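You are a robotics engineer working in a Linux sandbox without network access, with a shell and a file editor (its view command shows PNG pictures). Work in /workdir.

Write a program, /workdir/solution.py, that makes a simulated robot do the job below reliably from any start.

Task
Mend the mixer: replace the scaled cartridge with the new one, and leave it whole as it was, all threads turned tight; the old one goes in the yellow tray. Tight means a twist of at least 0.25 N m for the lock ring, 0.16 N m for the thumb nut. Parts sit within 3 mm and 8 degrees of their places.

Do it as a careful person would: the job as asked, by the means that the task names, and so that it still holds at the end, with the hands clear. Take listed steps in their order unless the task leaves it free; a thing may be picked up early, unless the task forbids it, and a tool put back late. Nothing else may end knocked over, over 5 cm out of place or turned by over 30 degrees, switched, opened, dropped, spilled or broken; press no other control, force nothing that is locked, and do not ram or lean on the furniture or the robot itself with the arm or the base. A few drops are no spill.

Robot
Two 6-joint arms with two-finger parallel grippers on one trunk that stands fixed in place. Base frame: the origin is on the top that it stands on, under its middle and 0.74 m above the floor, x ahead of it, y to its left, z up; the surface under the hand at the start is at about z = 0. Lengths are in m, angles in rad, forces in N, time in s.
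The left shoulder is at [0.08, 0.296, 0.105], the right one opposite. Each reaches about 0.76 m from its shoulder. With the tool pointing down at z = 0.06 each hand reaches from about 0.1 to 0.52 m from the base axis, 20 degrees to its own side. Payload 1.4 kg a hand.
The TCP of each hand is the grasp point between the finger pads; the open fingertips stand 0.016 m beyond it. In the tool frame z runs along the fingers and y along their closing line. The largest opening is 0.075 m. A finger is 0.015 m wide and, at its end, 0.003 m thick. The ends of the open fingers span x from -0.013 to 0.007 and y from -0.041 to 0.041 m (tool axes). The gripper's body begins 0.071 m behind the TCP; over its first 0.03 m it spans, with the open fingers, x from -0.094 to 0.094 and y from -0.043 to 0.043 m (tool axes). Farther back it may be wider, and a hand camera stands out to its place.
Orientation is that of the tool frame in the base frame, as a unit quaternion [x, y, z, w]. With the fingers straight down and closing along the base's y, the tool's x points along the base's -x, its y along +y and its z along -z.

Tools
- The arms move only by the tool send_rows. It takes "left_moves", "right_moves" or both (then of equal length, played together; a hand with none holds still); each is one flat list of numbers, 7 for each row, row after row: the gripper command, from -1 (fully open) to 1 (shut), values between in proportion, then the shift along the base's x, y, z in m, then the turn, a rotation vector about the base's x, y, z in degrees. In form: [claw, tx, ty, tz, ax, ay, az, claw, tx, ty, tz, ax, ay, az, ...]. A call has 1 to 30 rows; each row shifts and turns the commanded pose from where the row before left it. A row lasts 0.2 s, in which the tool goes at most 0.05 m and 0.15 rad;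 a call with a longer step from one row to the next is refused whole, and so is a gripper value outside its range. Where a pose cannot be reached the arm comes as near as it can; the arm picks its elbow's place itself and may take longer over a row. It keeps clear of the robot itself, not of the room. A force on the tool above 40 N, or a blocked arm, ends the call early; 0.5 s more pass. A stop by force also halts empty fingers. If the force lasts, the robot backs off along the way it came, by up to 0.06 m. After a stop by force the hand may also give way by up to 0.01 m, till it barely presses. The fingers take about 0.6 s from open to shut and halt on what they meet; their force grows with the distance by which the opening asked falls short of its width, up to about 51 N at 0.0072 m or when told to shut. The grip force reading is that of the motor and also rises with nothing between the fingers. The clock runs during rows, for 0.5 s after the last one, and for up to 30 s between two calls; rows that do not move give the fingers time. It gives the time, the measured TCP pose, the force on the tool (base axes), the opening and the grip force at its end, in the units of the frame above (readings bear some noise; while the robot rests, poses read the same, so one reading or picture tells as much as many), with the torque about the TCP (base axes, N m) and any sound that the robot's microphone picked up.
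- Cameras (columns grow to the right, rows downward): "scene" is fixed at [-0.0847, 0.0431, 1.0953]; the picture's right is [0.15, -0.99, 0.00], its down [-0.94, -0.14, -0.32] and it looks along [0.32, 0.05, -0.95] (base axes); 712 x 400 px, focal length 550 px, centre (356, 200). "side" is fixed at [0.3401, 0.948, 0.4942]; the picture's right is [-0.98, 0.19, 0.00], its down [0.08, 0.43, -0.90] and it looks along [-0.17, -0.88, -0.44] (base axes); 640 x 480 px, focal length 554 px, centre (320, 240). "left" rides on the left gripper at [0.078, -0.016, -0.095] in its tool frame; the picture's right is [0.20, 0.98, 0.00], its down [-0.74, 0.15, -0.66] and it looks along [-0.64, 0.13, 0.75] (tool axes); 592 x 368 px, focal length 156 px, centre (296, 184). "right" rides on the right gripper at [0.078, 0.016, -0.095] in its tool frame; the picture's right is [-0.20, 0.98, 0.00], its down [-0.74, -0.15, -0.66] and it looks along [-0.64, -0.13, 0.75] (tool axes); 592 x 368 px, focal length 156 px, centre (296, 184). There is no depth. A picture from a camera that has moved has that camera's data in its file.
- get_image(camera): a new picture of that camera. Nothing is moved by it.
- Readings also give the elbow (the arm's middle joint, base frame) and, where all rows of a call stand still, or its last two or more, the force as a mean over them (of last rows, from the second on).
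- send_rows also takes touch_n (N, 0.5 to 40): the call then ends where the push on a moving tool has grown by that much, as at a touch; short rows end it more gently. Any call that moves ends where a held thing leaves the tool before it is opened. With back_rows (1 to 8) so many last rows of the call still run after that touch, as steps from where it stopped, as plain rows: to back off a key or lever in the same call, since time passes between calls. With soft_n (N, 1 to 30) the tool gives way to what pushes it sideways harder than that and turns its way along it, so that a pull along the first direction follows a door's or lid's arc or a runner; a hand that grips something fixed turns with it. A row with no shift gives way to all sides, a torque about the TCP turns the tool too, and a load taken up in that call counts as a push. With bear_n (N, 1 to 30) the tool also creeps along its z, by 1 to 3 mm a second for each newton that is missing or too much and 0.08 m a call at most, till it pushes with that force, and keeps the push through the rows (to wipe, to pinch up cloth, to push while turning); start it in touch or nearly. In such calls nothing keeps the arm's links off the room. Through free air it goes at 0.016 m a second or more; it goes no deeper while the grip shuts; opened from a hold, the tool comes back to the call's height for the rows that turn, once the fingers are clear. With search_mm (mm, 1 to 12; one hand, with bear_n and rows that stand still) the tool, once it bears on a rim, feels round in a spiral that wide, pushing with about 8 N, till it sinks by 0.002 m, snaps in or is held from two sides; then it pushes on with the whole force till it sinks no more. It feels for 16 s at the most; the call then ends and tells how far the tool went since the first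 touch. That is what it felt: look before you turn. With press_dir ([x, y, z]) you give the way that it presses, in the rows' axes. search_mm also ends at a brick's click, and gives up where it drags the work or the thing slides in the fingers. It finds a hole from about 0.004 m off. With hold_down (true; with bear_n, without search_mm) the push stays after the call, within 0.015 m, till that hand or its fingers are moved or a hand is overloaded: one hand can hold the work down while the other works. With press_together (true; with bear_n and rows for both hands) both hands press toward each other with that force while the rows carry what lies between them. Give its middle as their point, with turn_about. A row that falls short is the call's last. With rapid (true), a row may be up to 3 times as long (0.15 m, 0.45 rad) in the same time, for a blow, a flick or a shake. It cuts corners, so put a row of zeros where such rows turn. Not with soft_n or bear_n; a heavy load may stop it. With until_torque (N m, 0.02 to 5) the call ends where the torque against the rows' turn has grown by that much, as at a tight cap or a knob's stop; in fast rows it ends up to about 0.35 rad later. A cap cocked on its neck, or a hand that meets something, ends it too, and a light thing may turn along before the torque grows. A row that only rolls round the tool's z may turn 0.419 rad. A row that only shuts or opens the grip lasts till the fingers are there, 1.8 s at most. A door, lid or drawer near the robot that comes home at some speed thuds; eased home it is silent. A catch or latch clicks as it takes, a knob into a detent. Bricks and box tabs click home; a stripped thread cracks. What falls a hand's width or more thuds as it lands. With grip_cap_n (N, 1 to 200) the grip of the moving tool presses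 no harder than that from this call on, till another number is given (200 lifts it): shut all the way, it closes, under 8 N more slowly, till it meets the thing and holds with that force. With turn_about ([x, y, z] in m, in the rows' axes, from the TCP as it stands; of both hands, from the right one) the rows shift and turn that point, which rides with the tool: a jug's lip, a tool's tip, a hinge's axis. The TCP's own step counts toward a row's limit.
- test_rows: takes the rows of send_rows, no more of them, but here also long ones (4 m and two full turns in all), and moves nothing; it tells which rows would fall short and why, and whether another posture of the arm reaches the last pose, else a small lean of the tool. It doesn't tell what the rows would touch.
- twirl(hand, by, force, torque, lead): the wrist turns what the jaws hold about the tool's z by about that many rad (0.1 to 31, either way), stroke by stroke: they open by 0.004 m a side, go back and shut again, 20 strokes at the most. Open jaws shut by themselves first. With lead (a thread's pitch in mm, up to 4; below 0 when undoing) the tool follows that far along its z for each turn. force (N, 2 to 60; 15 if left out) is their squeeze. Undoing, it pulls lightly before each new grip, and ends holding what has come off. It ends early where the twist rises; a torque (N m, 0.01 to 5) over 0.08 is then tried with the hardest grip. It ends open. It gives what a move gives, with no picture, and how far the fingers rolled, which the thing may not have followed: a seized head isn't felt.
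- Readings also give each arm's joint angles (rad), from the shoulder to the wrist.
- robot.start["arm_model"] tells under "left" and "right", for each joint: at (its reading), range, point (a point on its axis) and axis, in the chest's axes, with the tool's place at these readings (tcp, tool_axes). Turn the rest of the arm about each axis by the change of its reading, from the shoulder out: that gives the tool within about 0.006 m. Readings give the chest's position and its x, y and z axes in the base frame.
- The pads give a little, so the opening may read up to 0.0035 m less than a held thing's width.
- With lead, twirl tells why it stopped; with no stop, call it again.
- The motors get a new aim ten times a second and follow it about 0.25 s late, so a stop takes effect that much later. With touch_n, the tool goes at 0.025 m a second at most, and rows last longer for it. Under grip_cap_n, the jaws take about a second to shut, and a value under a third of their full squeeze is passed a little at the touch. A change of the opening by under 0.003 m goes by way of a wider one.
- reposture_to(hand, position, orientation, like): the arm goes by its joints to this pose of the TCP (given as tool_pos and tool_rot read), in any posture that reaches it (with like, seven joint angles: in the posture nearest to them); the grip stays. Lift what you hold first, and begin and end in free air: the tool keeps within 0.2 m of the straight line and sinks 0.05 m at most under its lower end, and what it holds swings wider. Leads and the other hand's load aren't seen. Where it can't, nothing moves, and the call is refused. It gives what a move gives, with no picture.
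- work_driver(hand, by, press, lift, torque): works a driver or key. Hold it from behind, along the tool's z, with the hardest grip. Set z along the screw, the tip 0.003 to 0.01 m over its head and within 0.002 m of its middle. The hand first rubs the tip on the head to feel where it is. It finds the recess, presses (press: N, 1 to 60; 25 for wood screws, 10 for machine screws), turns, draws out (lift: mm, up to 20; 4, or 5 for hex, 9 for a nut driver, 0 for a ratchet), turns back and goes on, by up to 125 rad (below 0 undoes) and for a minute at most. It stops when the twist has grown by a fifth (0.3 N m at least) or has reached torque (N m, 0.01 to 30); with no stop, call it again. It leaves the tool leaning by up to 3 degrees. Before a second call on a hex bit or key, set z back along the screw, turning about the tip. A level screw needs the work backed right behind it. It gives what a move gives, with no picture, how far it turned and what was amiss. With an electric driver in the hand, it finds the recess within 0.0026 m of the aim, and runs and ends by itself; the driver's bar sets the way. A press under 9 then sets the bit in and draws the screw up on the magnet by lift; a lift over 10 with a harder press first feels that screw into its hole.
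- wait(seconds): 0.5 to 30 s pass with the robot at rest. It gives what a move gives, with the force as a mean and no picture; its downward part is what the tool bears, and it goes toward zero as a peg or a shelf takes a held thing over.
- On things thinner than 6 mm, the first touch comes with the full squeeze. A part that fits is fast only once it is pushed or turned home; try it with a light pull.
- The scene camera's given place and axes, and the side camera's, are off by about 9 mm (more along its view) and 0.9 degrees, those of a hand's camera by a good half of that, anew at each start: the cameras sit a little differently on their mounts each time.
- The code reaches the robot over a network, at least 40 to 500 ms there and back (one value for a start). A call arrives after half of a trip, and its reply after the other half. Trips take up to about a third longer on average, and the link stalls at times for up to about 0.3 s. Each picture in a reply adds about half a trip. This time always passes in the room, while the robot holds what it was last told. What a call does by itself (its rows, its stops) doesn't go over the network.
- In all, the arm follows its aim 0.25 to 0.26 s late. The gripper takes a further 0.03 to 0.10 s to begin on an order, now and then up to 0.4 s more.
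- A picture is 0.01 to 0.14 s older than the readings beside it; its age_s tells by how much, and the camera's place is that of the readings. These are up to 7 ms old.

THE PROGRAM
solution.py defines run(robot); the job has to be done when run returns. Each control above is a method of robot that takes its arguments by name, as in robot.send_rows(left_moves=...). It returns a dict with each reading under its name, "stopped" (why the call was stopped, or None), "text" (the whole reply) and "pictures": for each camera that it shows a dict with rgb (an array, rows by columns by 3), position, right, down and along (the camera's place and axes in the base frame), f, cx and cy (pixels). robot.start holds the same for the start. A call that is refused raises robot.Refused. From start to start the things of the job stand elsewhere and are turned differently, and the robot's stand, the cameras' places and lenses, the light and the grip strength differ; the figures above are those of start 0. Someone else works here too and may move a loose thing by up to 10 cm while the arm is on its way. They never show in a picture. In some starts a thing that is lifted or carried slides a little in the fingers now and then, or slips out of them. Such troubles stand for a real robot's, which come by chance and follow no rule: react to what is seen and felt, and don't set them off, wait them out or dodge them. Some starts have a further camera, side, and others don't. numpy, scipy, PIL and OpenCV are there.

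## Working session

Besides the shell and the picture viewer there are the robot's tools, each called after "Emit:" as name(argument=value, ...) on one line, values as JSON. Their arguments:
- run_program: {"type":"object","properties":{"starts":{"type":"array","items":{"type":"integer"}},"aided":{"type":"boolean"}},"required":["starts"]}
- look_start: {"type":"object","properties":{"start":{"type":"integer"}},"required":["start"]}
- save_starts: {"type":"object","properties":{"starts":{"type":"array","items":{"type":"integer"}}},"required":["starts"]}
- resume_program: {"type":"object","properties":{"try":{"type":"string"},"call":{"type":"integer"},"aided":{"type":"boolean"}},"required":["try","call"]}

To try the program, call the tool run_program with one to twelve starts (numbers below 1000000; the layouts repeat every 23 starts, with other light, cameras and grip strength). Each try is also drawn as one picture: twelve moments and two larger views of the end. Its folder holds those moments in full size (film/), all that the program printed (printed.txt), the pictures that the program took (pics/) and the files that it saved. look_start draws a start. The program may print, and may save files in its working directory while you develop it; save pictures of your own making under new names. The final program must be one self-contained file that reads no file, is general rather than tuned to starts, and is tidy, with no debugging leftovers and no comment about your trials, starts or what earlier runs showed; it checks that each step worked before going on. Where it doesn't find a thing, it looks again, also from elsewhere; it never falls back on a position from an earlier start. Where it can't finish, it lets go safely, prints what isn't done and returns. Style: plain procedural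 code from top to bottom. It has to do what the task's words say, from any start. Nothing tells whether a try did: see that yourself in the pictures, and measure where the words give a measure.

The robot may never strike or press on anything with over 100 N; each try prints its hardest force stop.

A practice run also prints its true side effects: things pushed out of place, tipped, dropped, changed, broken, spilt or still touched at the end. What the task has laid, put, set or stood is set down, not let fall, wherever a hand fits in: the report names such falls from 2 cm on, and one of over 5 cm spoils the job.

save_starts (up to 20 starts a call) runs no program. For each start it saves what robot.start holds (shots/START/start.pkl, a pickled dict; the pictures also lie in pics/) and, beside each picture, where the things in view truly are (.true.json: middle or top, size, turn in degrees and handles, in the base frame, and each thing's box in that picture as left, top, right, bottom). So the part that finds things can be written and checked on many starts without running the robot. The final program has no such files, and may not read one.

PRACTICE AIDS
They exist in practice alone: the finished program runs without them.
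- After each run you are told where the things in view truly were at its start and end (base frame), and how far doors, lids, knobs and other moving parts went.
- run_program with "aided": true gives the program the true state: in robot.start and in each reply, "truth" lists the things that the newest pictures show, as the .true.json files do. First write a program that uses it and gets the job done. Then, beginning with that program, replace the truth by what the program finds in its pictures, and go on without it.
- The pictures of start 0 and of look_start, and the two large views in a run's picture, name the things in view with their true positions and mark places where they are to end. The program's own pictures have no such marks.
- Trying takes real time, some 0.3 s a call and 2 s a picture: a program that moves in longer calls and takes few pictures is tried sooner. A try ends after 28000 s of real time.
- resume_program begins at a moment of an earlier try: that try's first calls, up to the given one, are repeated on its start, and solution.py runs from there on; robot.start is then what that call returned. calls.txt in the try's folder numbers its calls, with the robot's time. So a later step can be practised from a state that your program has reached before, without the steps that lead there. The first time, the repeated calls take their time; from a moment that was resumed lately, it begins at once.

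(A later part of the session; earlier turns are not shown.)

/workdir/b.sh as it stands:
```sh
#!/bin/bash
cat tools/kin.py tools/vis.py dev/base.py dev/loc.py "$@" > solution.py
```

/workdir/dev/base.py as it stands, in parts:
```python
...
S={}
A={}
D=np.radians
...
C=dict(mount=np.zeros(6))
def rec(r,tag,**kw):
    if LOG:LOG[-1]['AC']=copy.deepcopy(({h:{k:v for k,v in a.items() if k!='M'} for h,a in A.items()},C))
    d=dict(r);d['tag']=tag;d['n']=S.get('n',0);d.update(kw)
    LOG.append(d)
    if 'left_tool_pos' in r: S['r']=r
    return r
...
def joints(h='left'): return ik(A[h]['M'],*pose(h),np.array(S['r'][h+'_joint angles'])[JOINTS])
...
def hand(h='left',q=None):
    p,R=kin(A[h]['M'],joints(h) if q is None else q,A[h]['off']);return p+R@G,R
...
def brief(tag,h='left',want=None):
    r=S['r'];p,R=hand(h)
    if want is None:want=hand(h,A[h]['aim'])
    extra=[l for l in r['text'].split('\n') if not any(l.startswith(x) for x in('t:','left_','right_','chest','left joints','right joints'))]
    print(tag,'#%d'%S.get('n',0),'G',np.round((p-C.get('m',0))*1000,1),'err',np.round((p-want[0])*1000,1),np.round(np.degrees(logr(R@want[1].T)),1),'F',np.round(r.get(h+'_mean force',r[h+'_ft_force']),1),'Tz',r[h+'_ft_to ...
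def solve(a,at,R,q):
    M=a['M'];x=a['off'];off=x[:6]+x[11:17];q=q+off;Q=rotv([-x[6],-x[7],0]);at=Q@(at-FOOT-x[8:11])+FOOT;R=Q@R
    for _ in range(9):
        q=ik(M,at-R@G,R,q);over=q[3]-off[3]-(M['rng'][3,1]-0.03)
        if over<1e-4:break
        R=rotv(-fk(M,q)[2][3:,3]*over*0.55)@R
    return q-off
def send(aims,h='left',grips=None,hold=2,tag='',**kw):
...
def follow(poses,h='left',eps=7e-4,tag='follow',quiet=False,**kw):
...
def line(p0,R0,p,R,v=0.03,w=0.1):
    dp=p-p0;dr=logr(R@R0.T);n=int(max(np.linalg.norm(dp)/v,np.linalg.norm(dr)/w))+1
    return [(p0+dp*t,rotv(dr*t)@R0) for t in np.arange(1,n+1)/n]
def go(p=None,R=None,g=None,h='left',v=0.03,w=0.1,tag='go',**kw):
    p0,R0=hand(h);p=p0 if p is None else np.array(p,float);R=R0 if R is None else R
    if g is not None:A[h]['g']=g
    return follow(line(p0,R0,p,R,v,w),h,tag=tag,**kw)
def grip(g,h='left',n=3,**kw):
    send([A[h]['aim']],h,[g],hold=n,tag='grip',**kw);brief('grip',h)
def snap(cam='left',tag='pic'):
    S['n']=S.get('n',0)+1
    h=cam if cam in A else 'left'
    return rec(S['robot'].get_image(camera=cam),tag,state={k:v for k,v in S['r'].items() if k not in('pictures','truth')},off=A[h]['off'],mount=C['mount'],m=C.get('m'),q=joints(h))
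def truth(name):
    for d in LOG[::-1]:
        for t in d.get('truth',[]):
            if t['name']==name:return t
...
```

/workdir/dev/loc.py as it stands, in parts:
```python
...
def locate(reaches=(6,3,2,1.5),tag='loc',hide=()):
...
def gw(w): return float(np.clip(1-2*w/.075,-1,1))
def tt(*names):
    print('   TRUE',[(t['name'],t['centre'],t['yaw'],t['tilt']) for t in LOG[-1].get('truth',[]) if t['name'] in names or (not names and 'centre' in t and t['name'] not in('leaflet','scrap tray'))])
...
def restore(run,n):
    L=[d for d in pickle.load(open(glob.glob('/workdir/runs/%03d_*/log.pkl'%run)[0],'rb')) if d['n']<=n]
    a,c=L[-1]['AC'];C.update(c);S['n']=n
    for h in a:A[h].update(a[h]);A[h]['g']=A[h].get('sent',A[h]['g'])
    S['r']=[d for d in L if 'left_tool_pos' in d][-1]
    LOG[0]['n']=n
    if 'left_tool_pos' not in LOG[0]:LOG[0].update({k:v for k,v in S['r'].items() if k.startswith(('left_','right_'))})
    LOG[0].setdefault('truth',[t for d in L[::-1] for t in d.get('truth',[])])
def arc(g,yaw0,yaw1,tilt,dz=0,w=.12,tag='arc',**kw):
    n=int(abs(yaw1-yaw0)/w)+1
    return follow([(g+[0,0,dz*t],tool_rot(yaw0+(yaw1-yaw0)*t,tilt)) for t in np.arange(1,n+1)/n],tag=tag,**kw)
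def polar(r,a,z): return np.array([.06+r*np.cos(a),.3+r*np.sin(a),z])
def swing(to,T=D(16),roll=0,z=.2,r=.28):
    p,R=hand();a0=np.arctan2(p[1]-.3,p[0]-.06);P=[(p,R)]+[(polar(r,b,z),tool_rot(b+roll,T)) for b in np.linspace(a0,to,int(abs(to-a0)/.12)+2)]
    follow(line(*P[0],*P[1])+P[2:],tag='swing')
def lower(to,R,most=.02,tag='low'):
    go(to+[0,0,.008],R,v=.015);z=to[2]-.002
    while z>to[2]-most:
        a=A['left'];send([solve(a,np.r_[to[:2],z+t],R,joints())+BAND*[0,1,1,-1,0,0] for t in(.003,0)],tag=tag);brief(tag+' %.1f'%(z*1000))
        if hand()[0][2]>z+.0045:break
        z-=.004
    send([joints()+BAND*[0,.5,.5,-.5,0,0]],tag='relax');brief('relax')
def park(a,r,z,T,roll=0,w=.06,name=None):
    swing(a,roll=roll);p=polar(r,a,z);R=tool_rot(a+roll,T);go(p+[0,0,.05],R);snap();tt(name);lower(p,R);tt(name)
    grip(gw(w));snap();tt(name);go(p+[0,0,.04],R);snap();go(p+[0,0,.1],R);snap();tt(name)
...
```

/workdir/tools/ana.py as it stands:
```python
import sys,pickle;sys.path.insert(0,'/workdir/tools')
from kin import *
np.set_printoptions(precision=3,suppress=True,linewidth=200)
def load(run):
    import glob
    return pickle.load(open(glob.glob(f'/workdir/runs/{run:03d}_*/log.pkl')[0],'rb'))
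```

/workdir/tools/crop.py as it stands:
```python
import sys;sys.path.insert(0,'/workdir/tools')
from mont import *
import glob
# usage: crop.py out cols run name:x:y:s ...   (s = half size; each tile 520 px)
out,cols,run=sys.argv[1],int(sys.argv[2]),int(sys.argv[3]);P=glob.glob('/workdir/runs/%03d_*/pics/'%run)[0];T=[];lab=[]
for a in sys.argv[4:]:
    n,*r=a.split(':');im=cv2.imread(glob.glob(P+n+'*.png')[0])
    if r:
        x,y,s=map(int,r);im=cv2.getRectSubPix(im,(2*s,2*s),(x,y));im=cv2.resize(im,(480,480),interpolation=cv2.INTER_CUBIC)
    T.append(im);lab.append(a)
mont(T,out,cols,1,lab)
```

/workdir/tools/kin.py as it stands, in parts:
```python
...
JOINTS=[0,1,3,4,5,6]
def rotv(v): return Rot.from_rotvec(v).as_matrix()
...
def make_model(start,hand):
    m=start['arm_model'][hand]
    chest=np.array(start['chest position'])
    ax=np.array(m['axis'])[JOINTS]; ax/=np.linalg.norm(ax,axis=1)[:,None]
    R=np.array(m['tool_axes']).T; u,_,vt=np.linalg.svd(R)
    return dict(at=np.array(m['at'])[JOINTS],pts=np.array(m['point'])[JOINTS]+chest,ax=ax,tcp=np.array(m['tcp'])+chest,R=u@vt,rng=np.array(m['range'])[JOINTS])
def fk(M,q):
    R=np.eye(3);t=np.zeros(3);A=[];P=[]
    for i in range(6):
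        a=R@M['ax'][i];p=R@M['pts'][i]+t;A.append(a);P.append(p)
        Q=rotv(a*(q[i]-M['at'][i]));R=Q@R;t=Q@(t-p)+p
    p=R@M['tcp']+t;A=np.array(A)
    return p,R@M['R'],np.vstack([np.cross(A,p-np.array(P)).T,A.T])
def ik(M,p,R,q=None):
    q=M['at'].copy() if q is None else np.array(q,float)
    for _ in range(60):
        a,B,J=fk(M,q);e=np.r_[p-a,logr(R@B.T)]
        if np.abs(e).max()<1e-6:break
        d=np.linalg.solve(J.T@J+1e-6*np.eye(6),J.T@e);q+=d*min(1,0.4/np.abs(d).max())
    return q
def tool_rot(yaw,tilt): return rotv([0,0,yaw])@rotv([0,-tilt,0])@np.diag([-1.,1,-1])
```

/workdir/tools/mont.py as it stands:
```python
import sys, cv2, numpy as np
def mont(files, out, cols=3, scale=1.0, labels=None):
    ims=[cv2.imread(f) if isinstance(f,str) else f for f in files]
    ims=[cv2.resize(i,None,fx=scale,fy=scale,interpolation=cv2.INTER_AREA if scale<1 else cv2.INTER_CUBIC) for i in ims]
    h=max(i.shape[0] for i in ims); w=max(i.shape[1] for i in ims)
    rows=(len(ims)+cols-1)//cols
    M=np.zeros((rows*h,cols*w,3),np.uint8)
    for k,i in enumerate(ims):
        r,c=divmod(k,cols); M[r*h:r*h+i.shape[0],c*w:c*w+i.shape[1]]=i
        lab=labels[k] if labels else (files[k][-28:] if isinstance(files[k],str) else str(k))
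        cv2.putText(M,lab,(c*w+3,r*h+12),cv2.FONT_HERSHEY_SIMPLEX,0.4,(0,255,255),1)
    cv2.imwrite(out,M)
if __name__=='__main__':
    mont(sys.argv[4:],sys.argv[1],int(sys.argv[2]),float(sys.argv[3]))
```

```bash
cd /workdir && head -5 runs/017_start20/calls.txt | cut -c1-200; wc -l runs/01[5678]*/calls.txt; tail -3 runs/017_start20/calls.txt | cut -c1-200; tail -3 runs/016_start20/calls.txt | cut -c1-200; head -4 runs/017_start20/printed.txt | cut -c1-200; head -3 runs/018_start20/calls.txt | cut -c1-200;tail -3 runs/018_start20/calls.txt | cut -c1-200; ls runs/018_start20/pics | grep png | tr '\n' ' '
```

```text
1 1.9 s send_rows
2 4.2 s send_rows
3 5.7 s send_rows
4 5.8 s get_image
5 7.8 s send_rows
  275 runs/015_start20/calls.txt
  311 runs/016_start20/calls.txt
  424 runs/017_start20/calls.txt
  476 runs/018_start20/calls.txt
 1486 total
422 771.5 s send_rows
423 771.7 s get_image
424 772.2 s get_image
309 520.8 s send_rows
310 521.0 s get_image
311 525.1 s send_rows
go #312 G [ -1.1  -0.6 143.5] err [-3.1 -0.6 -1.5] [ 0.1  0.2 -0.2] F [ 5.4 -3.2  3.7] Tz 0.07 w 0.0497 0.0  
locate #313 [   3   16    8  -35    1 -114   -5  -24   -3   -3    0] [1 1 1 0 0 0] 106 G [ -1.1  -1.8 143.6] d [-0.  -1.2  0. ]
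go #314 G [ -1.5  -1.5 113.1] err [-3.5 -1.5 -1.9] [ 0.2  0.4 -0.5] F [ 5.8 -3.6  2.9] Tz 0.03 w 0.0497 0.0  
locate #315 [   3   17    8  -35    1 -114   -5  -24   -3   -3    0] [ 0  1  1  0 -1  1] 83 G [ -1.5  -1.5 113.1] d [0. 0. 0.]
1 1.9 s send_rows
2 4.2 s send_rows
3 5.7 s send_rows
474 851.9 s get_image
475 853.8 s send_rows
476 854.0 s get_image
483_side.png 489_left.png 496_left.png 497_side.png 500_left.png 508_left.png 510_left.png 512_left.png 515_left.png 517_left.png 519_left.png 521_left.png 522_side.png 525_left.png 527_left.png 534_left.png 535_side.png 537_left.png 
```

```bash
cd /workdir
cat >> dev/loc.py <<'E'
def repost(p,R,h='left'):
    a=A[h];q=solve(a,p,R,joints(h));P,Q,_=fk(a['M'],q)
    r=S['robot'].reposture_to(hand=h,position=[float(x) for x in P],orientation=[float(x) for x in Rot.from_matrix(Q).as_quat()],like=[float(x) for x in np.insert(q,2,0)])
    S['n']+=1;rec(r,'repost');a['aim']=q;brief('repost')
E
cat > dev/e11.py <<'E'
def main(robot):
    restore(18,437);m=C['m'];az=C['az'];N='lock ring'
    repost(m+[0,0,.19],tool_rot(az,D(14)));grip(-1);locate()
    g=m+[.001,0,.101];H=D(90);T=0
    go(m+[0,0,.13],tool_rot(az-H,0));go(g,tool_rot(az-H,0),g=gw(.066),v=.008);locate()
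    for k in range(10):
        grip(1,grip_cap_n=30)
        arc(g,az-H,az+H,T,tag='turn');tt(N)
        z=hand()[0][2];go(g+[0,0,.010],tool_rot(az+H,T),tag='pull')
        if hand()[0][2]-z>.005:break
        go(g,tool_rot(az+H,T),tag='relax',quiet=True);grip(gw(.066));arc(g,az+H,az-H,T,tag='back')
    R=tool_rot(az+H,0)
    for z in(.12,.135,.15):
        go(np.r_[g[:2],z],R,v=.008);tt(N)
    go(np.r_[g[:2],.15],tool_rot(az,0));locate();tt(N)
    go(m+[0,0,.185],tool_rot(az,D(10)),v=.01);locate();snap('side');tt()
    park(D(62),.2,.005,0,name=N,w=.07)
    swing(az);go(m+[0,0,.19],tool_rot(az,D(14)));locate()
    for z,roll,T in((.14,0,0),(.13,-1.4,0),(.13,1.4,0)):
        go(m+[0,0,z],tool_rot(az+roll,D(T)),g=-1);locate()
    snap('side');N='scaled cartridge';tt(N)
    R=tool_rot(0,0);g=m+[.001,0,.115]
    go(g+[0,0,.02],R,g=gw(.04));go(g,R,v=.008);locate();grip(1,grip_cap_n=30);locate();tt(N)
    for z in(.004,.008,.016,.025,.04):go(g+[0,0,z],R,v=.005);tt(N)
    locate();snap('side');tt()
    go(m+[0,0,.19],tool_rot(0,D(12)));locate()
E
./b.sh dev/e11.py
```

```text
(no output)
```

Emit:
resume_program(try="runs/018_start20", call=437, aided=true)

```text
start 20: the program ran to its end; ended at 885 s after 55 calls; force stops 0; side effects: mt old is still touched; picture: runs/019_start20/film.png
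truly, at the start (base frame, m): new cartridge middle [0.191, -0.061, 0.043], turned -66.0 degrees; mixer handle middle [0.308, 0.15, 0.136], turned -90.0 degrees; cover dome middle [0.34, 0.15, 0.109], turned -90.0 degrees; thumb nut middle [0.34, 0.15, 0.154], turned -90.0 degrees; yellow tray top [0.356, -0.067, 0.004], turned -129.0 degrees; leaflet middle [0.569, 0.373, 0.133], turned -86.0 degrees; scrap tray middle [0.356, -0.067, 0.013], turned -129.0 degrees
truly, at the end (base frame, m): new cartridge middle [0.191, -0.061, 0.043], turned -66.0 degrees; limit collar middle [0.02, 0.511, 0.005], turned 39.0 degrees; mixer handle middle [0.106, 0.579, 0.007], turned -10.0 degrees; lock ring middle [0.153, 0.473, 0.008], turned -34.0 degrees; cover dome middle [0.197, 0.562, 0.017], turned -3.0 degrees; thumb nut middle [0.029, 0.557, 0.008], turned 38.0 degrees; scaled cartridge middle [0.335, 0.149, 0.189], turned -89.0 degrees; yellow tray top [0.356, -0.067, 0.004], turned -129.0 degrees; scrap tray middle [0.356, -0.067, 0.013], turned -129.0 degrees; leaflet middle [0.569, 0.373, 0.133], turned -86.0 degrees
  0.8  -0.2 126.6] err [ 0.8 -0.2 -3.4] [ 0.3  0.5 -0.6] F [ 6.3 -3.   3.4] Tz -0.04 w 0.0751 0.1  
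locate #477 [   3   20    7  -38    2 -113   -5  -24   -4   -3    1] [-2  0  1  3  1  0] 66 G [  0.5   0.9 126.3] d [-0.3  1.2 -0.3]
   TRUE [('scaled cartridge', [0.339, 0.15, 0.113], -88.0, 0)]
go #479 G [  1.2   0.2 134.6] err [ 0.2  0.2 -0.4] [-0.  -0.2  0.2] F [-6.4  3.9 -4.2] Tz 0.03 w 0.0403 0.1  
go #480 G [  1.1   0.2 112.9] err [ 0.1  0.2 -2.1] [0.1 0.2 0.1] F [ 6.1 -1.5  3. ] Tz 0.07 w 0.0403 0.0  
locate #481 [   3   20    7  -38    2 -113   -4  -24   -4   -3    1] [-4  0  0 -1  3 -1] 92 G [  2.7   0.8 113. ] d [1.6 0.6 0.1]
grip #482 G [  2.5   0.4 112.5] err [ 2.1  2.2 -2.6] [0.6 0.4 0.6] F [ 6.7 -2.1  3.2] Tz 0.03 w 0.0234 27.9  
locate #483 [   3   20    6  -38    2 -113   -4  -24   -4   -3    1] [-5  0  0 -1  2  0] 93 G [  2.7   0.4 112.4] d [ 0.2 -0.1 -0.1]
   TRUE [('scaled cartridge', [0.339, 0.15, 0.113], -89.0, 0)]
go #484 G [  1.3   1.  116.9] err [ 0.3  1.  -2.1] [0. 0. 0.] F [-2.   1.8 -4.6] Tz -0.06 w 0.0234 27.4  
   TRUE [('scaled cartridge', [0.338, 0.15, 0.117], -89.0, 0)]
go #485 G [  0.8   0.6 120.3] err [-0.2  0.6 -2.7] [0.1 0.2 0. ] F [-6.5  4.1 -4.7] Tz -0.06 w 0.0234 27.8  
   TRUE [('scaled cartridge', [0.338, 0.15, 0.121], -89.0, 0)]
go #486 G [  0.8   0.6 129.5] err [-0.2  0.6 -1.5] [0. 0. 0.] F [-6.9  4.4 -5.1] Tz -0.05 w 0.0234 27.8  
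   TRUE [('scaled cartridge', [0.338, 0.15, 0.13], -89.0, 0)]
go #487 G [  0.8   0.6 136.3] err [-0.2  0.6 -3.7] [-0.2 -0.5  0. ] F [-0.8  1.6 -4.2] Tz -0.01 w 0.0234 27.6  
   TRUE [('scaled cartridge', [0.338, 0.15, 0.136], -89.0, 1)]
go #488 G [  0.9  -0.5 150.7] err [-0.1 -0.5 -4.3] [-1.6 -3.3  0. ] F [-0.6  1.5 -4.3] Tz -0.05 w 0.0234 27.9  
   TRUE [('scaled cartridge', [0.337, 0.149, 0.151], -89.0, 3)]
locate #489 [   3   20    6  -38    2 -113   -4  -23   -4   -3    1] [-4  0  0  0  3 -1] 92 G [  0.6  -0.2 150.7] d [-0.2  0.3  0. ]
   TRUE [('new cartridge', [0.191, -0.061, 0.043], -66.0, 0), ('limit collar', [0.02, 0.511, 0.005], 39.0, 0), ('mixer handle', [0.106, 0.579, 0.007], -10.0, 11), ('cover dome', [0.197, 0.562, 0.017], -3.0, 0), ('thumb nut', [0.029, 0.557, 0.008], 38.0, 0), ('scaled cartridge', [0.337, 0.149, 0.151], -89.0, 3)]
go #491 G [  0.    0.6 189.4] err [ 0.   0.6 -0.6] [-0.1 -0.5  0. ] F [-0.8  1.6 -4.7] Tz -0.06 w 0.0234 27.5  
locate #492 [   3   20    6  -38    2 -113   -4  -23   -4   -3    1] [-2  0  0  0  2 -1] 99 G [ -0.6  -0.3 189.5] d [-0.6 -0.9  0.1]
```

```bash
cd /workdir; head -42 runs/019_start20/printed.txt | cut -c1-200; ls runs/019_start20/pics | grep png | tr '\n' ' '
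```

```text
repost #438 G [  0.3  -0.1 189.8] err [ 0.3 -0.1 -0.2] [ 0.7 -0.1 -0.7] F [ 3.1 -2.4  2.6] Tz 0.0 w 0.0 39.1  
grip #439 G [  0.2  -0.1 189.7] err [ 0.2 -0.1 -0.3] [ 0.5 -0.  -0.6] F [ 2.4 -1.8  2.7] Tz -0.03 w 0.0744 0.0  
locate #440 [   5   20    6  -36    2 -112   -5  -24   -4   -3    0] [ 2  0  0  0  1 -2] 112 G [ -0.2  -0.2 190. ] d [-0.3 -0.1  0.3]
go #441 G [ -0.2   0.8 126.7] err [-0.2  0.8 -3.3] [0.3 0.5 0.2] F [ 6.2 -3.1  3.2] Tz 0.02 w 0.0744 0.0  
go #442 G [ 0.8  0.1 99.4] err [-0.2  0.1 -1.6] [ 0.1  0.4 -0.2] F [ 4.9 -2.4  2.4] Tz 0.02 w 0.0665 0.1  
locate #443 [   4   20    7  -37    2 -112   -5  -24   -4   -3    1] [-1  0  1  2 -2  3] 111 G [-0.   0.9 98.9] d [-0.8  0.8 -0.5]
grip #444 G [ 0.2  0.6 97.5] err [ 0.5 -0.5 -3.2] [-0.1  0.8  0.5] F [ 5.7 -2.8  2.2] Tz 0.03 w 0.0468 30.1  
turn #445 G [ 0.5 -0.1 98.6] err [-0.5 -0.1 -2.4] [ 0.2  0.  -0.5] F [ 6.4 -3.1  2.1] Tz -0.06 w 0.0469 30.1  
   TRUE [('lock ring', [0.34, 0.15, 0.106], -35.0, 1)]
pull #446 G [ -1.2  -0.1 107.6] err [-2.2 -0.1 -3.4] [ 0.2  0.6 -0.1] F [-1.2 -0.5 -4.6] Tz -0.07 w 0.0469 30.0  
go #447 G [ -1.3   0.1 118.3] err [-2.3  0.1 -1.7] [ 0.2  0.6 -0.1] F [-2.  -0.  -4.6] Tz -0.06 w 0.0469 30.1  
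   TRUE [('lock ring', [0.339, 0.151, 0.126], -35.0, 1)]
go #448 G [ -0.3  -0.4 133.2] err [-1.3 -0.4 -1.8] [ 0.1  0.3 -0.1] F [-6.7  1.  -5.2] Tz -0.03 w 0.0469 29.6  
   TRUE [('lock ring', [0.34, 0.15, 0.141], -35.0, 1)]
go #449 G [ -0.4   0.1 146.1] err [-1.4  0.1 -3.9] [-0.1 -0.  -0.1] F [-1.9 -0.5 -4.8] Tz 0.05 w 0.0469 29.6  
   TRUE [('lock ring', [0.34, 0.151, 0.153], -34.0, 1)]
go #450 G [  1.2  -0.2 148.9] err [ 0.2 -0.2 -1.1] [-1.8 -3.1  0.1] F [-6.7  4.1 -5.1] Tz 0.08 w 0.0469 30.3  
locate #451 [   4   20    7  -37    2 -112   -5  -24   -4   -3    1] [-5  0  0 -1  3  0] 106 G [  3.    1.4 149.1] d [1.8 1.7 0.2]
   TRUE [('lock ring', [0.342, 0.151, 0.157], -124.0, 4)]
go #452 G [ -1.1  -0.7 180.6] err [-1.1 -0.7 -4.4] [0.1 0.3 0. ] F [ 0.2  1.6 -4.6] Tz -0.02 w 0.0469 29.6  
locate #453 [   4   20    7  -38    2 -112   -5  -24   -4   -3    1] [-3  1  0 -2  2 -1] 101 G [ -1.2  -1.3 180.2] d [-0.1 -0.6 -0.4]
   TRUE [('new cartridge', [0.191, -0.061, 0.043], -66.0, 0), ('limit collar', [0.02, 0.511, 0.005], 39.0, 0), ('mixer handle', [0.106, 0.579, 0.007], -10.0, 11), ('lock ring', [0.337, 0.149, 0.188], 
swing #455 G [-149.7  396.8  197.4] err [-1.1 -0.4 -2.6] [-0.1  0.4  0.5] F [2.5 2.8 2.8] Tz 0.01 w 0.0469 30.1  
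go #456 G [-187.4  326.    53.2] err [-1.3 -0.6 -1.8] [-0.1  0.1  0. ] F [0.7 0.2 2. ] Tz 0.04 w 0.0469 30.3  
   TRUE [('lock ring', [0.153, 0.474, 0.061], -34.0, 1)]
go #458 G [-187.3  325.3   12.6] err [-1.2 -1.2 -0.4] [0.2 0.  0. ] F [0.5 0.  2.3] Tz 0.03 w 0.0469 29.9  
low 3.0 #459 G [-187.4  325.5    1.3] err [0.7 2.7 4.1] [ 0.7 -0.2 -0. ] F [0.4 0.4 2.2] Tz 0.0 w 0.0469 30.0  
low -1.0 #460 G [-187.6  325.8    1.3] err [0.5 3.  8. ] [ 0.8 -0.3 -0. ] F [-0.3 -0.1  6.2] Tz 0.01 w 0.0469 30.2  
low -5.0 #461 G [-187.7  326.     1. ] err [ 0.5  3.3 11.8] [ 0.8 -0.3 -0. ] F [ 0.2 -0.2  9.9] Tz 0.02 w 0.0469 30.3  
relax #462 G [-187.8  325.8    1.3] err [0.9 1.7 3.2] [ 0.4 -0.2  0.1] F [-0.6 -1.5  5.7] Tz 0.04 w 0.0469 29.9  
   TRUE [('lock ring', [0.153, 0.473, 0.01], -34.0, 1)]
grip #463 G [-190.1  327.2    1.9] err [-1.4  3.1  3.7] [0.7 0.5 0. ] F [-1.  -1.2  4.1] Tz -0.01 w 0.0697 0.0  
   TRUE [('lock ring', [0.153, 0.473, 0.008], -34.0, 0)]
go #465 G [-185.   327.5   44.5] err [ 1.1  1.  -0.5] [ 0.4 -0.3 -0.1] F [-1.2  0.5 -3.1] Tz -0.01 w 0.0698 0.0  
go #467 G [-185.6  326.8  103.5] err [ 0.5  0.2 -1.5] [ 0.1  0.1 -0.1] F [-1.3  0.  -3.5] Tz -0.04 w 0.0698 0.0  
   TRUE [('lock ring', [0.153, 0.473, 0.008], -34.0, 0)]
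swing #469 G [-34.9  16.7 199. ] err [-1.7 -1.1 -1. ] [-0.2  0.1 -0.4] F [ 4.2 -1.6  4.6] Tz 0.01 w 0.0698 0.0  
go #470 G [ -0.9  -0.3 188.6] err [-0.9 -0.3 -1.4] [-0.   0.  -0.3] F [-4.9  2.7 -5.8] Tz -0.08 w 0.0698 0.1  
locate #471 [   4   20    7  -38    2 -112   -5  -24   -4   -3    1] [-1 -1  0  0  1  0] 110 G [ -1.7  -1.  189.3] d [-0.8 -0.7  0.7]
go #472 G [ -1.7  -0.2 138.5] err [-1.7 -0.2 -1.5] [-0.5 -1.  -0.2] F [-1.2  0.4  0.1] Tz -0.06 w 0.0751 0.0  
locate #473 [   4   20    7  -37    2 -112   -5  -24   -4   -3    1] [ 1  0 -1 -3  0  0] 102 G [ -1.3  -1.4 138.2] d [ 0.4 -1.2 -0.3]
go #474 G [  0.2   1.2 126.3] err [ 0.2  1.2 -3.7] [0.3 0.3 0.3] F [ 6.  -2.9  3. ] Tz 0.06 w 0.0751 0.1  
498_left.png 501_left.png 504_left.png 513_left.png 515_left.png 516_side.png 519_left.png 526_left.png 528_left.png 530_left.png 533_left.png 535_left.png 537_left.png 540_left.png 541_side.png 544_left.png 546_left.png 552_left.png 553_side.png 555_left.png 
```

```bash
cd /workdir && python3 tools/crop.py v/a.png 4 19 513_left:296:150:70 515_left:296:150:70 535_left:296:135:60 537_left:296:135:60 540_left:296:135:60 541_side:340:280:50 546_left:296:150:70 552_left:296:150:70 553_side:340:280:50 555_left:296:140:70 526_left:296:140:70 528_left:296:135:60
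```

```text
(no output)
```

View /workdir/v/a.png

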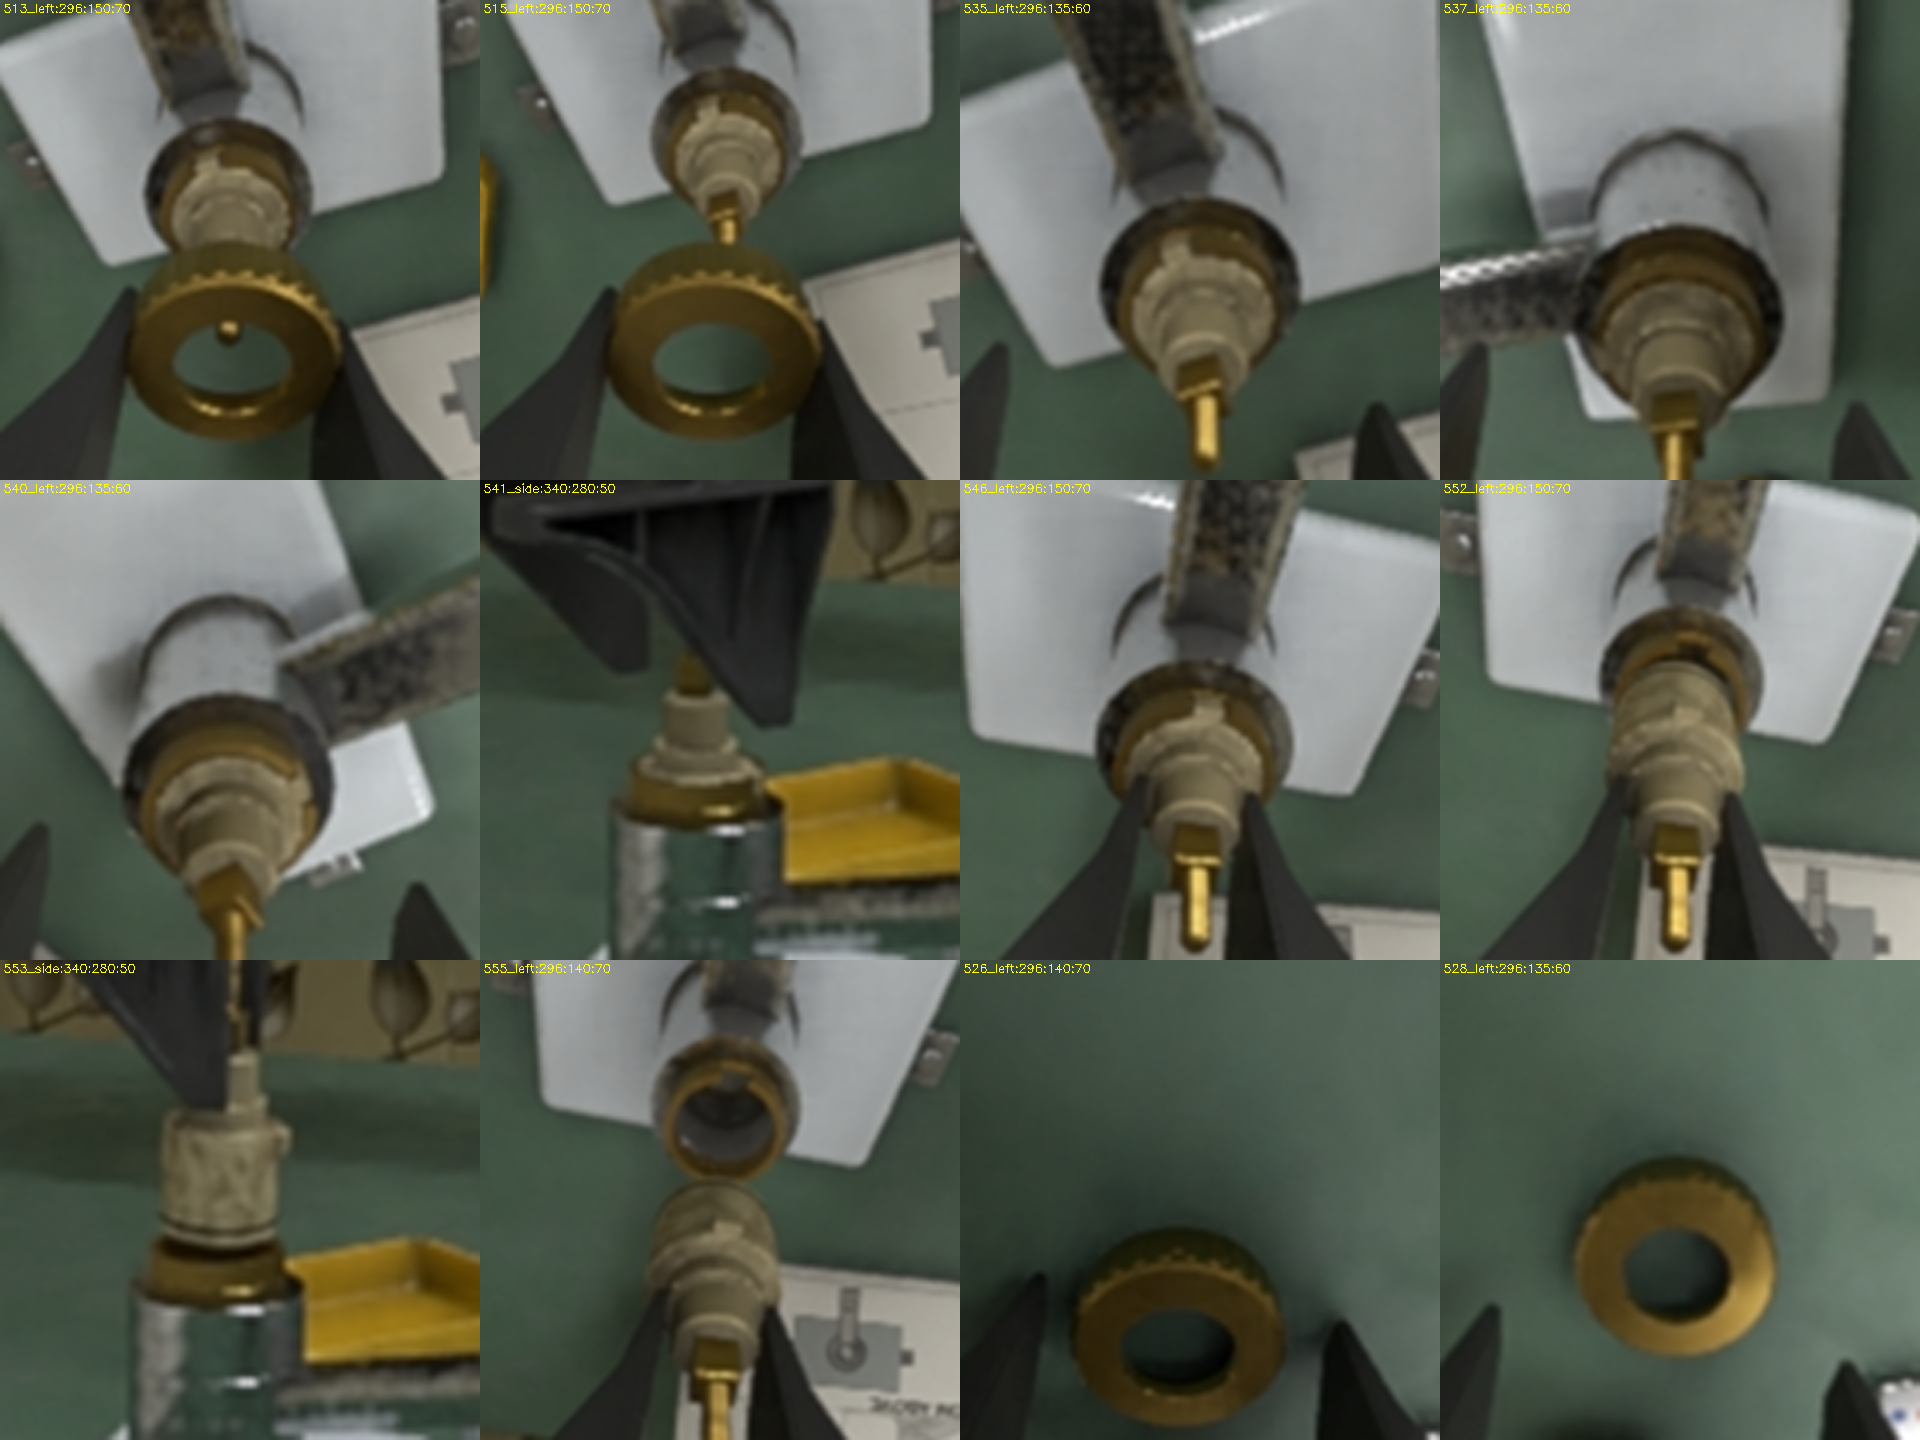

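```bash
cd /workdir
cat > v/t.py <<'E'
import sys;sys.path.insert(0,'tools')
from ana import *
s=pickle.load(open('shots/20/start.pkl','rb'));M=make_model(s,'left');print(M['rng'])
G=np.array([0,0,.014])
for z in(.04,.06,.1,.13):
  for T in(0,10,20,30,40):
    ok=[];q=M['at'].copy()
    for r in np.arange(.2,.75,.01):
        R=tool_rot(0,np.radians(T));p=np.array([.06+r,.3,z])-R@G;q=ik(M,p,R,q);a,B,_=fk(M,q)
        if np.abs(a-p).max()<1e-4 and (q>M['rng'][:,0]).all() and (q<M['rng'][:,1]).all():ok.append(r)
    print(z,T,np.round([min(ok),max(ok)],2) if ok else None,end=' | ')
  print()
for r in(.2,.25,.3,.35):
  for T in(0,5,10):
    ok=[];q=M['at'].copy()
    for z in np.arange(.05,.3,.002):
        R=tool_rot(0,np.radians(T));p=np.array([.06+r,.3,z])-R@G;q=ik(M,p,R,q);a,B,_=fk(M,q)
        if np.abs(a-p).max()<1e-4 and (q>M['rng'][:,0]).all() and (q<M['rng'][:,1]).all():ok.append(z)
    print(r,T,round(max(ok),3),end=' | ')
  print()
# friction
rows=[]
for run in(15,16,19):
    L=load(run);prev=None
    for d in L:
        if 'aim' in d and d.get('hand')=='left' and not d['stopped']:
            q=ik(M,np.array(d['left_tool_pos']),Rot.from_quat(d['left_tool_rot']).as_matrix(),np.array(d['left_joint angles'])[JOINTS])
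            if prev is not None and d['tag'] in('go','swing') : rows.append((run,d['n'],*(q-prev),*(d['aim']-q),*q,d['left_gripper_force']))
            prev=q
rows=np.array(rows)
for run in(15,16,19):
  r=rows[rows[:,0]==run]
  for j in range(6):
    dq=r[:,2+j];lag=r[:,8+j]*1000
    f=lambda m:(int(m.sum()),np.round(np.percentile(lag[m],[15,50,85]),1)) if m.sum() else None
    print(run,j,'+',f(dq>.02),'-',f(dq<-.02))
E
python3 v/t.py
```

```text
[[-2.583  3.019]
 [-1.536  2.059]
 [ 0.035  3.054]
 [-1.536  1.536]
 [ 0.035  3.107]
 [-2.059  2.059]]
0.04 0 [0.2  0.44] | 0.04 10 [0.2  0.49] | 0.04 20 [0.2  0.54] | 0.04 30 [0.2  0.59] | 0.04 40 [0.2  0.64] | 
0.06 0 [0.2  0.43] | 0.06 10 [0.2  0.49] | 0.06 20 [0.2  0.53] | 0.06 30 [0.2  0.58] | 0.06 40 [0.2  0.63] | 
0.1 0 [0.2  0.39] | 0.1 10 [0.2  0.46] | 0.1 20 [0.2  0.51] | 0.1 30 [0.2  0.56] | 0.1 40 [0.2  0.61] | 
0.13 0 [0.2  0.35] | 0.13 10 [0.2  0.43] | 0.13 20 [0.2  0.49] | 0.13 30 [0.2  0.55] | 0.13 40 [0.2 0.6] | 
0.2 0 0.164 | 0.2 5 0.18 | 0.2 10 0.198 | 
0.25 0 0.164 | 0.25 5 0.184 | 0.25 10 0.204 | 
0.3 0 0.154 | 0.3 5 0.176 | 0.3 10 0.2 | 
0.35 0 0.132 | 0.35 5 0.16 | 0.35 10 0.186 | 
15 0 + (3, array([-6.4, -6.1, -3.5])) - (6, array([-17.6, -16.5,  -7.4]))
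15 1 + (9, array([16.7, 20.4, 24.7])) - (9, array([-4.5,  1.6, 12.6]))
15 2 + (10, array([-12.8,   0.6,   9.3])) - (16, array([-32.5, -28. , -18.6]))
15 3 + (13, array([11.5, 14.9, 17.3])) - (9, array([-13. ,   7. ,  14.2]))
15 4 + (5, array([ 8.8,  9.6, 12.1])) - (9, array([-10.2,  -8. ,  -2.9]))
15 5 + (6, array([ 6. ,  9.4, 13.1])) - (9, array([-12.9,  -8.3,   9. ]))
16 0 + (3, array([-6.5, -6.5, -3.1])) - (4, array([-19.5, -10.4,  -0.1]))
16 1 + (6, array([18. , 27.7, 33.1])) - (6, array([-13.1,  -4.4,   0.4]))
16 2 + (5, array([-10.1,  -7. ,  10.4])) - (9, array([-34.9, -28.7, -13.2]))
16 3 + (8, array([ 8.9, 13.6, 16.2])) - (5, array([-12.5, -10. ,  15.6]))
16 4 + (2, array([3.9, 6.2, 8.5])) - (3, array([-9.2, -9.1,  0.3]))
16 5 + (3, array([3.6, 6.5, 7.7])) - (6, array([-15.4, -12. ,   0.8]))
19 0 + (6, array([5. , 6.6, 7.5])) - (2, array([-6.5, -6.1, -5.7]))
19 1 + (7, array([-9.6, 14.3, 17.3])) - (8, array([-21.3, -14. , -11.2]))
19 2 + (7, array([ 6.5,  8. , 12.4])) - (14, array([-23.2, -20.2, -16.2]))
19 3 + (9, array([ 7.9, 14. , 18.7])) - (6, array([-9.8, -7.5, -0. ]))
19 4 + (2, array([3. , 4.7, 6.4])) - (1, array([-3.9, -3.9, -3.9]))
19 5 + (3, array([ 1.1,  6.7, 13.4])) - (5, array([-9.9, -7.9, -6.1]))
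```

```bash
cd /workdir
cat > dev/e12.py <<'E'
def cen(N): return np.array(truth(N)['centre'])
def settle(p,R,up=.008,tol=.0006,tag='settle'):
    b=np.zeros(3)
    for k in range(4):
        p0,R0=hand();follow(line(p0,R0,p-b+[0,0,up],R,.01)+line(p-b+[0,0,up],R,p-b,R,.004),quiet=True,tag=tag)
        e=hand()[0]-p
        if np.linalg.norm(e[:2])<tol:break
        b+=e
    brief(tag+' %d'%k,want=(p,R))
def shift(d,v=.004,tag='shift',dr=np.zeros(3),**kw):
    a=A['left'];p,R=hand('left',a['aim']);q=a['aim'];aims=[]
    for P,Q in line(p,R,p+d,rotv(dr)@R,v):
        q=solve(a,P,Q,q);aims.append(q)
    send(aims,tag=tag,**kw);brief(tag)
def main(robot):
    restore(19,492);m=C['m'];az=C['az'];N='scaled cartridge'
    repost(m+[0,0,.19],tool_rot(0,D(12)))
    t=cen('scrap tray');a=np.arctan2(t[1]-.3,t[0]-.06);p=polar(.44,a,.046)
    go(polar(.35,a,.18),tool_rot(a,D(15)));snap();go(polar(.42,a,.09),tool_rot(a,D(5)));snap();tt(N)
    lower(p,tool_rot(a,D(2)));tt(N);grip(gw(.045));tt(N);go(polar(.42,a,.12),tool_rot(a,D(12)));snap();tt(N)
    N='new cartridge';c=cen(N);c[2]=0;a=np.arctan2(c[1]-.3,c[0]-.06);y=D(truth(N)['yaw']+90);print('az',np.degrees(a),'yaw',np.degrees(y))
    T=D(12);go(c+[0,0,.14],tool_rot(a,D(15)),g=-1);snap();go(c+[0,0,.1],tool_rot(a,T));snap()
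    go(c+[0,0,.1],tool_rot(y,T));snap();go(c+[0,0,.06],tool_rot(y,T));snap()
    go(c+[0,0,.046],tool_rot(y,T),g=gw(.04),v=.008);snap();grip(1,grip_cap_n=40);snap();tt(N)
    go(c+[0,0,.08],tool_rot(y,T));snap();tt(N)
    go(polar(.3,a,.19),tool_rot(a+.4,D(14)));go(m+[0,0,.18],tool_rot(0,T));locate();tt(N)
    R=tool_rot(0,T);go(m+[0,0,.158],R,v=.008);locate();snap('side');tt(N)
    d=cen(N)+[.0015,0,-.043]-hand()[0];print('bottom rel G',d)
    for off in([.003,0],[0,.003],[.002,0],[0,.002],[.001,0],[0,0]):
        p=m+[*off,.108]-d;settle(p,R);locate();tt(N)
        shift([0,0,-.012]);tt(N);shift([0,0,-.006]);tt(N)
        go(p,R,v=.008)
    settle(p,R);shift([0,0,-.02]);tt(N);shift([0,0,-.016]);tt(N);locate();shift([0,0,-.008]);tt(N);locate();snap('side')
E
./b.sh dev/e12.py
```

```text
(no output)
```

Emit:
resume_program(try="runs/019_start20", call=492, aided=true)

```text
start 20: the program ran to its end; ended at 1014 s after 85 calls; force stops 0; side effects: mt cartridge is still touched; picture: runs/020_start20/film.png
truly, at the start (base frame, m): new cartridge middle [0.191, -0.061, 0.043], turned -66.0 degrees; mixer handle middle [0.308, 0.15, 0.136], turned -90.0 degrees; cover dome middle [0.34, 0.15, 0.109], turned -90.0 degrees; thumb nut middle [0.34, 0.15, 0.154], turned -90.0 degrees; yellow tray top [0.356, -0.067, 0.004], turned -129.0 degrees; leaflet middle [0.569, 0.373, 0.133], turned -86.0 degrees; scrap tray middle [0.356, -0.067, 0.013], turned -129.0 degrees
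truly, at the end (base frame, m): new cartridge middle [0.339, 0.15, 0.113], turned -90.0 degrees; limit collar middle [0.02, 0.511, 0.005], turned 39.0 degrees; mixer handle middle [0.106, 0.579, 0.007], turned -10.0 degrees; lock ring middle [0.155, 0.474, 0.008], turned -34.0 degrees; cover dome middle [0.197, 0.562, 0.017], turned -3.0 degrees; thumb nut middle [0.029, 0.557, 0.008], turned 38.0 degrees; scaled cartridge middle [0.377, -0.076, 0.027], turned -128.0 degrees; yellow tray top [0.359, -0.069, 0.004], turned -129.0 degrees; scrap tray middle [0.359, -0.069, 0.013], turned -129.0 degrees; leaflet middle [0.569, 0.373, 0.133], turned -86.0 degrees
 [ 0.  -0.1  0. ] F [-0.6 -0.6 -4.7] Tz 0.0 w 0.0188 38.2  
settle 1 #555 G [  1.    0.4 152.5] err [-0.3  0.2 -0.4] [ 0.2  0.2 -0.2] F [ 3.9 -1.9  3. ] Tz -0.08 w 0.0188 37.4  
locate #556 [   2   20    6  -38    2 -113   -4  -23   -4   -3    1] [-2  0  0 -1  0  0] 109 G [  0.9  -0.  152.5] d [-0.1 -0.4  0. ]
   TRUE [('new cartridge', [0.339, 0.15, 0.148], -91.0, 3)]
shift #557 G [  1.9  -0.1 138.6] err [-0.   1.  -2.9] [ 0.1  1.1 -0.2] F [ 5.1 -2.8  3.3] Tz 0.02 w 0.0188 38.1  
   TRUE [('new cartridge', [0.34, 0.15, 0.134], -90.0, 3)]
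shift #558 G [  1.8  -0.  132. ] err [-0.2  1.1 -3.5] [ 0.2  1.3 -0.2] F [ 5.7 -2.9  2.9] Tz -0.02 w 0.0188 37.7  
   TRUE [('new cartridge', [0.34, 0.15, 0.127], -90.0, 3)]
go #559 G [  1.7   0.3 149.2] err [ 0.4  0.1 -3.7] [ 0.1  0.1 -0.1] F [-0.9  1.6 -4.5] Tz -0.06 w 0.0188 38.1  
settle 3 #563 G [  1.3   0.2 153.9] err [ 1.  -0.1  1. ] [ 0.1  0.1 -0.1] F [ 4.8 -1.9  3.7] Tz -0.06 w 0.0188 37.6  
locate #564 [   2   20    6  -38    2 -113   -4  -23   -4   -3    1] [-2  0  0 -1  0  1] 113 G [  1.4   0.3 153.7] d [ 0.   0.1 -0.2]
   TRUE [('new cartridge', [0.339, 0.15, 0.149], -90.0, 2)]
shift #565 G [  1.8  -0.2 139.9] err [ 0.8  0.9 -4.1] [ 0.2  1.1 -0.1] F [ 6.  -2.3  3.2] Tz 0.01 w 0.0188 38.0  
   TRUE [('new cartridge', [0.34, 0.15, 0.136], -90.0, 3)]
shift #566 G [  1.8  -0.  133.3] err [ 0.8  1.  -4.7] [ 0.2  1.1 -0.1] F [ 6.4 -3.   3.2] Tz -0.06 w 0.0188 37.8  
   TRUE [('new cartridge', [0.34, 0.15, 0.129], -90.0, 3)]
go #567 G [  1.1  -0.2 147.7] err [ 0.8 -0.4 -5.2] [ 0.   0.2 -0.1] F [-0.3  0.8 -4.9] Tz -0.04 w 0.0188 38.3  
settle 3 #571 G [  0.6  -0.6 152.3] err [ 0.3 -0.8 -0.6] [-0.2 -0.2 -0.1] F [ 4.3 -0.9  3.3] Tz -0.02 w 0.0188 37.7  
shift #572 G [  1.   -1.1 131.1] err [ 1.5  4.1 -2.5] [ 0.9  0.4 -0. ] F [ 5.6 -1.8  2.9] Tz -0.03 w 0.0188 38.0  
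   TRUE [('new cartridge', [0.339, 0.15, 0.127], -90.0, 2)]
shift #573 G [  0.7  -0.9 117.8] err [1.1 4.3 0.2] [0.7 0.2 0.1] F [ 5.5 -2.5  5.5] Tz 0.06 w 0.0188 38.0  
   TRUE [('new cartridge', [0.339, 0.15, 0.114], -90.0, 2)]
locate #574 [   2   21    6  -38    2 -113   -4  -24   -4   -3    1] [-3  0  0 -1  2 -2] 112 G [  1.   -0.2 118.1] d [0.4 0.7 0.3]
shift #575 G [  0.6  -0.3 117.8] err [0.7 4.2 7.9] [ 0.3 -0.7 -0.1] F [ 4.2 -1.4  8.8] Tz -0.03 w 0.0188 37.8  
   TRUE [('new cartridge', [0.339, 0.15, 0.113], -90.0, 1)]
locate #576 [   2   21    6  -38    1 -114   -4  -24   -4   -3    1] [-4  0  0  0  2  0] 112 G [  0.5  -0.  117.9] d [-0.1  0.3  0. ]
```

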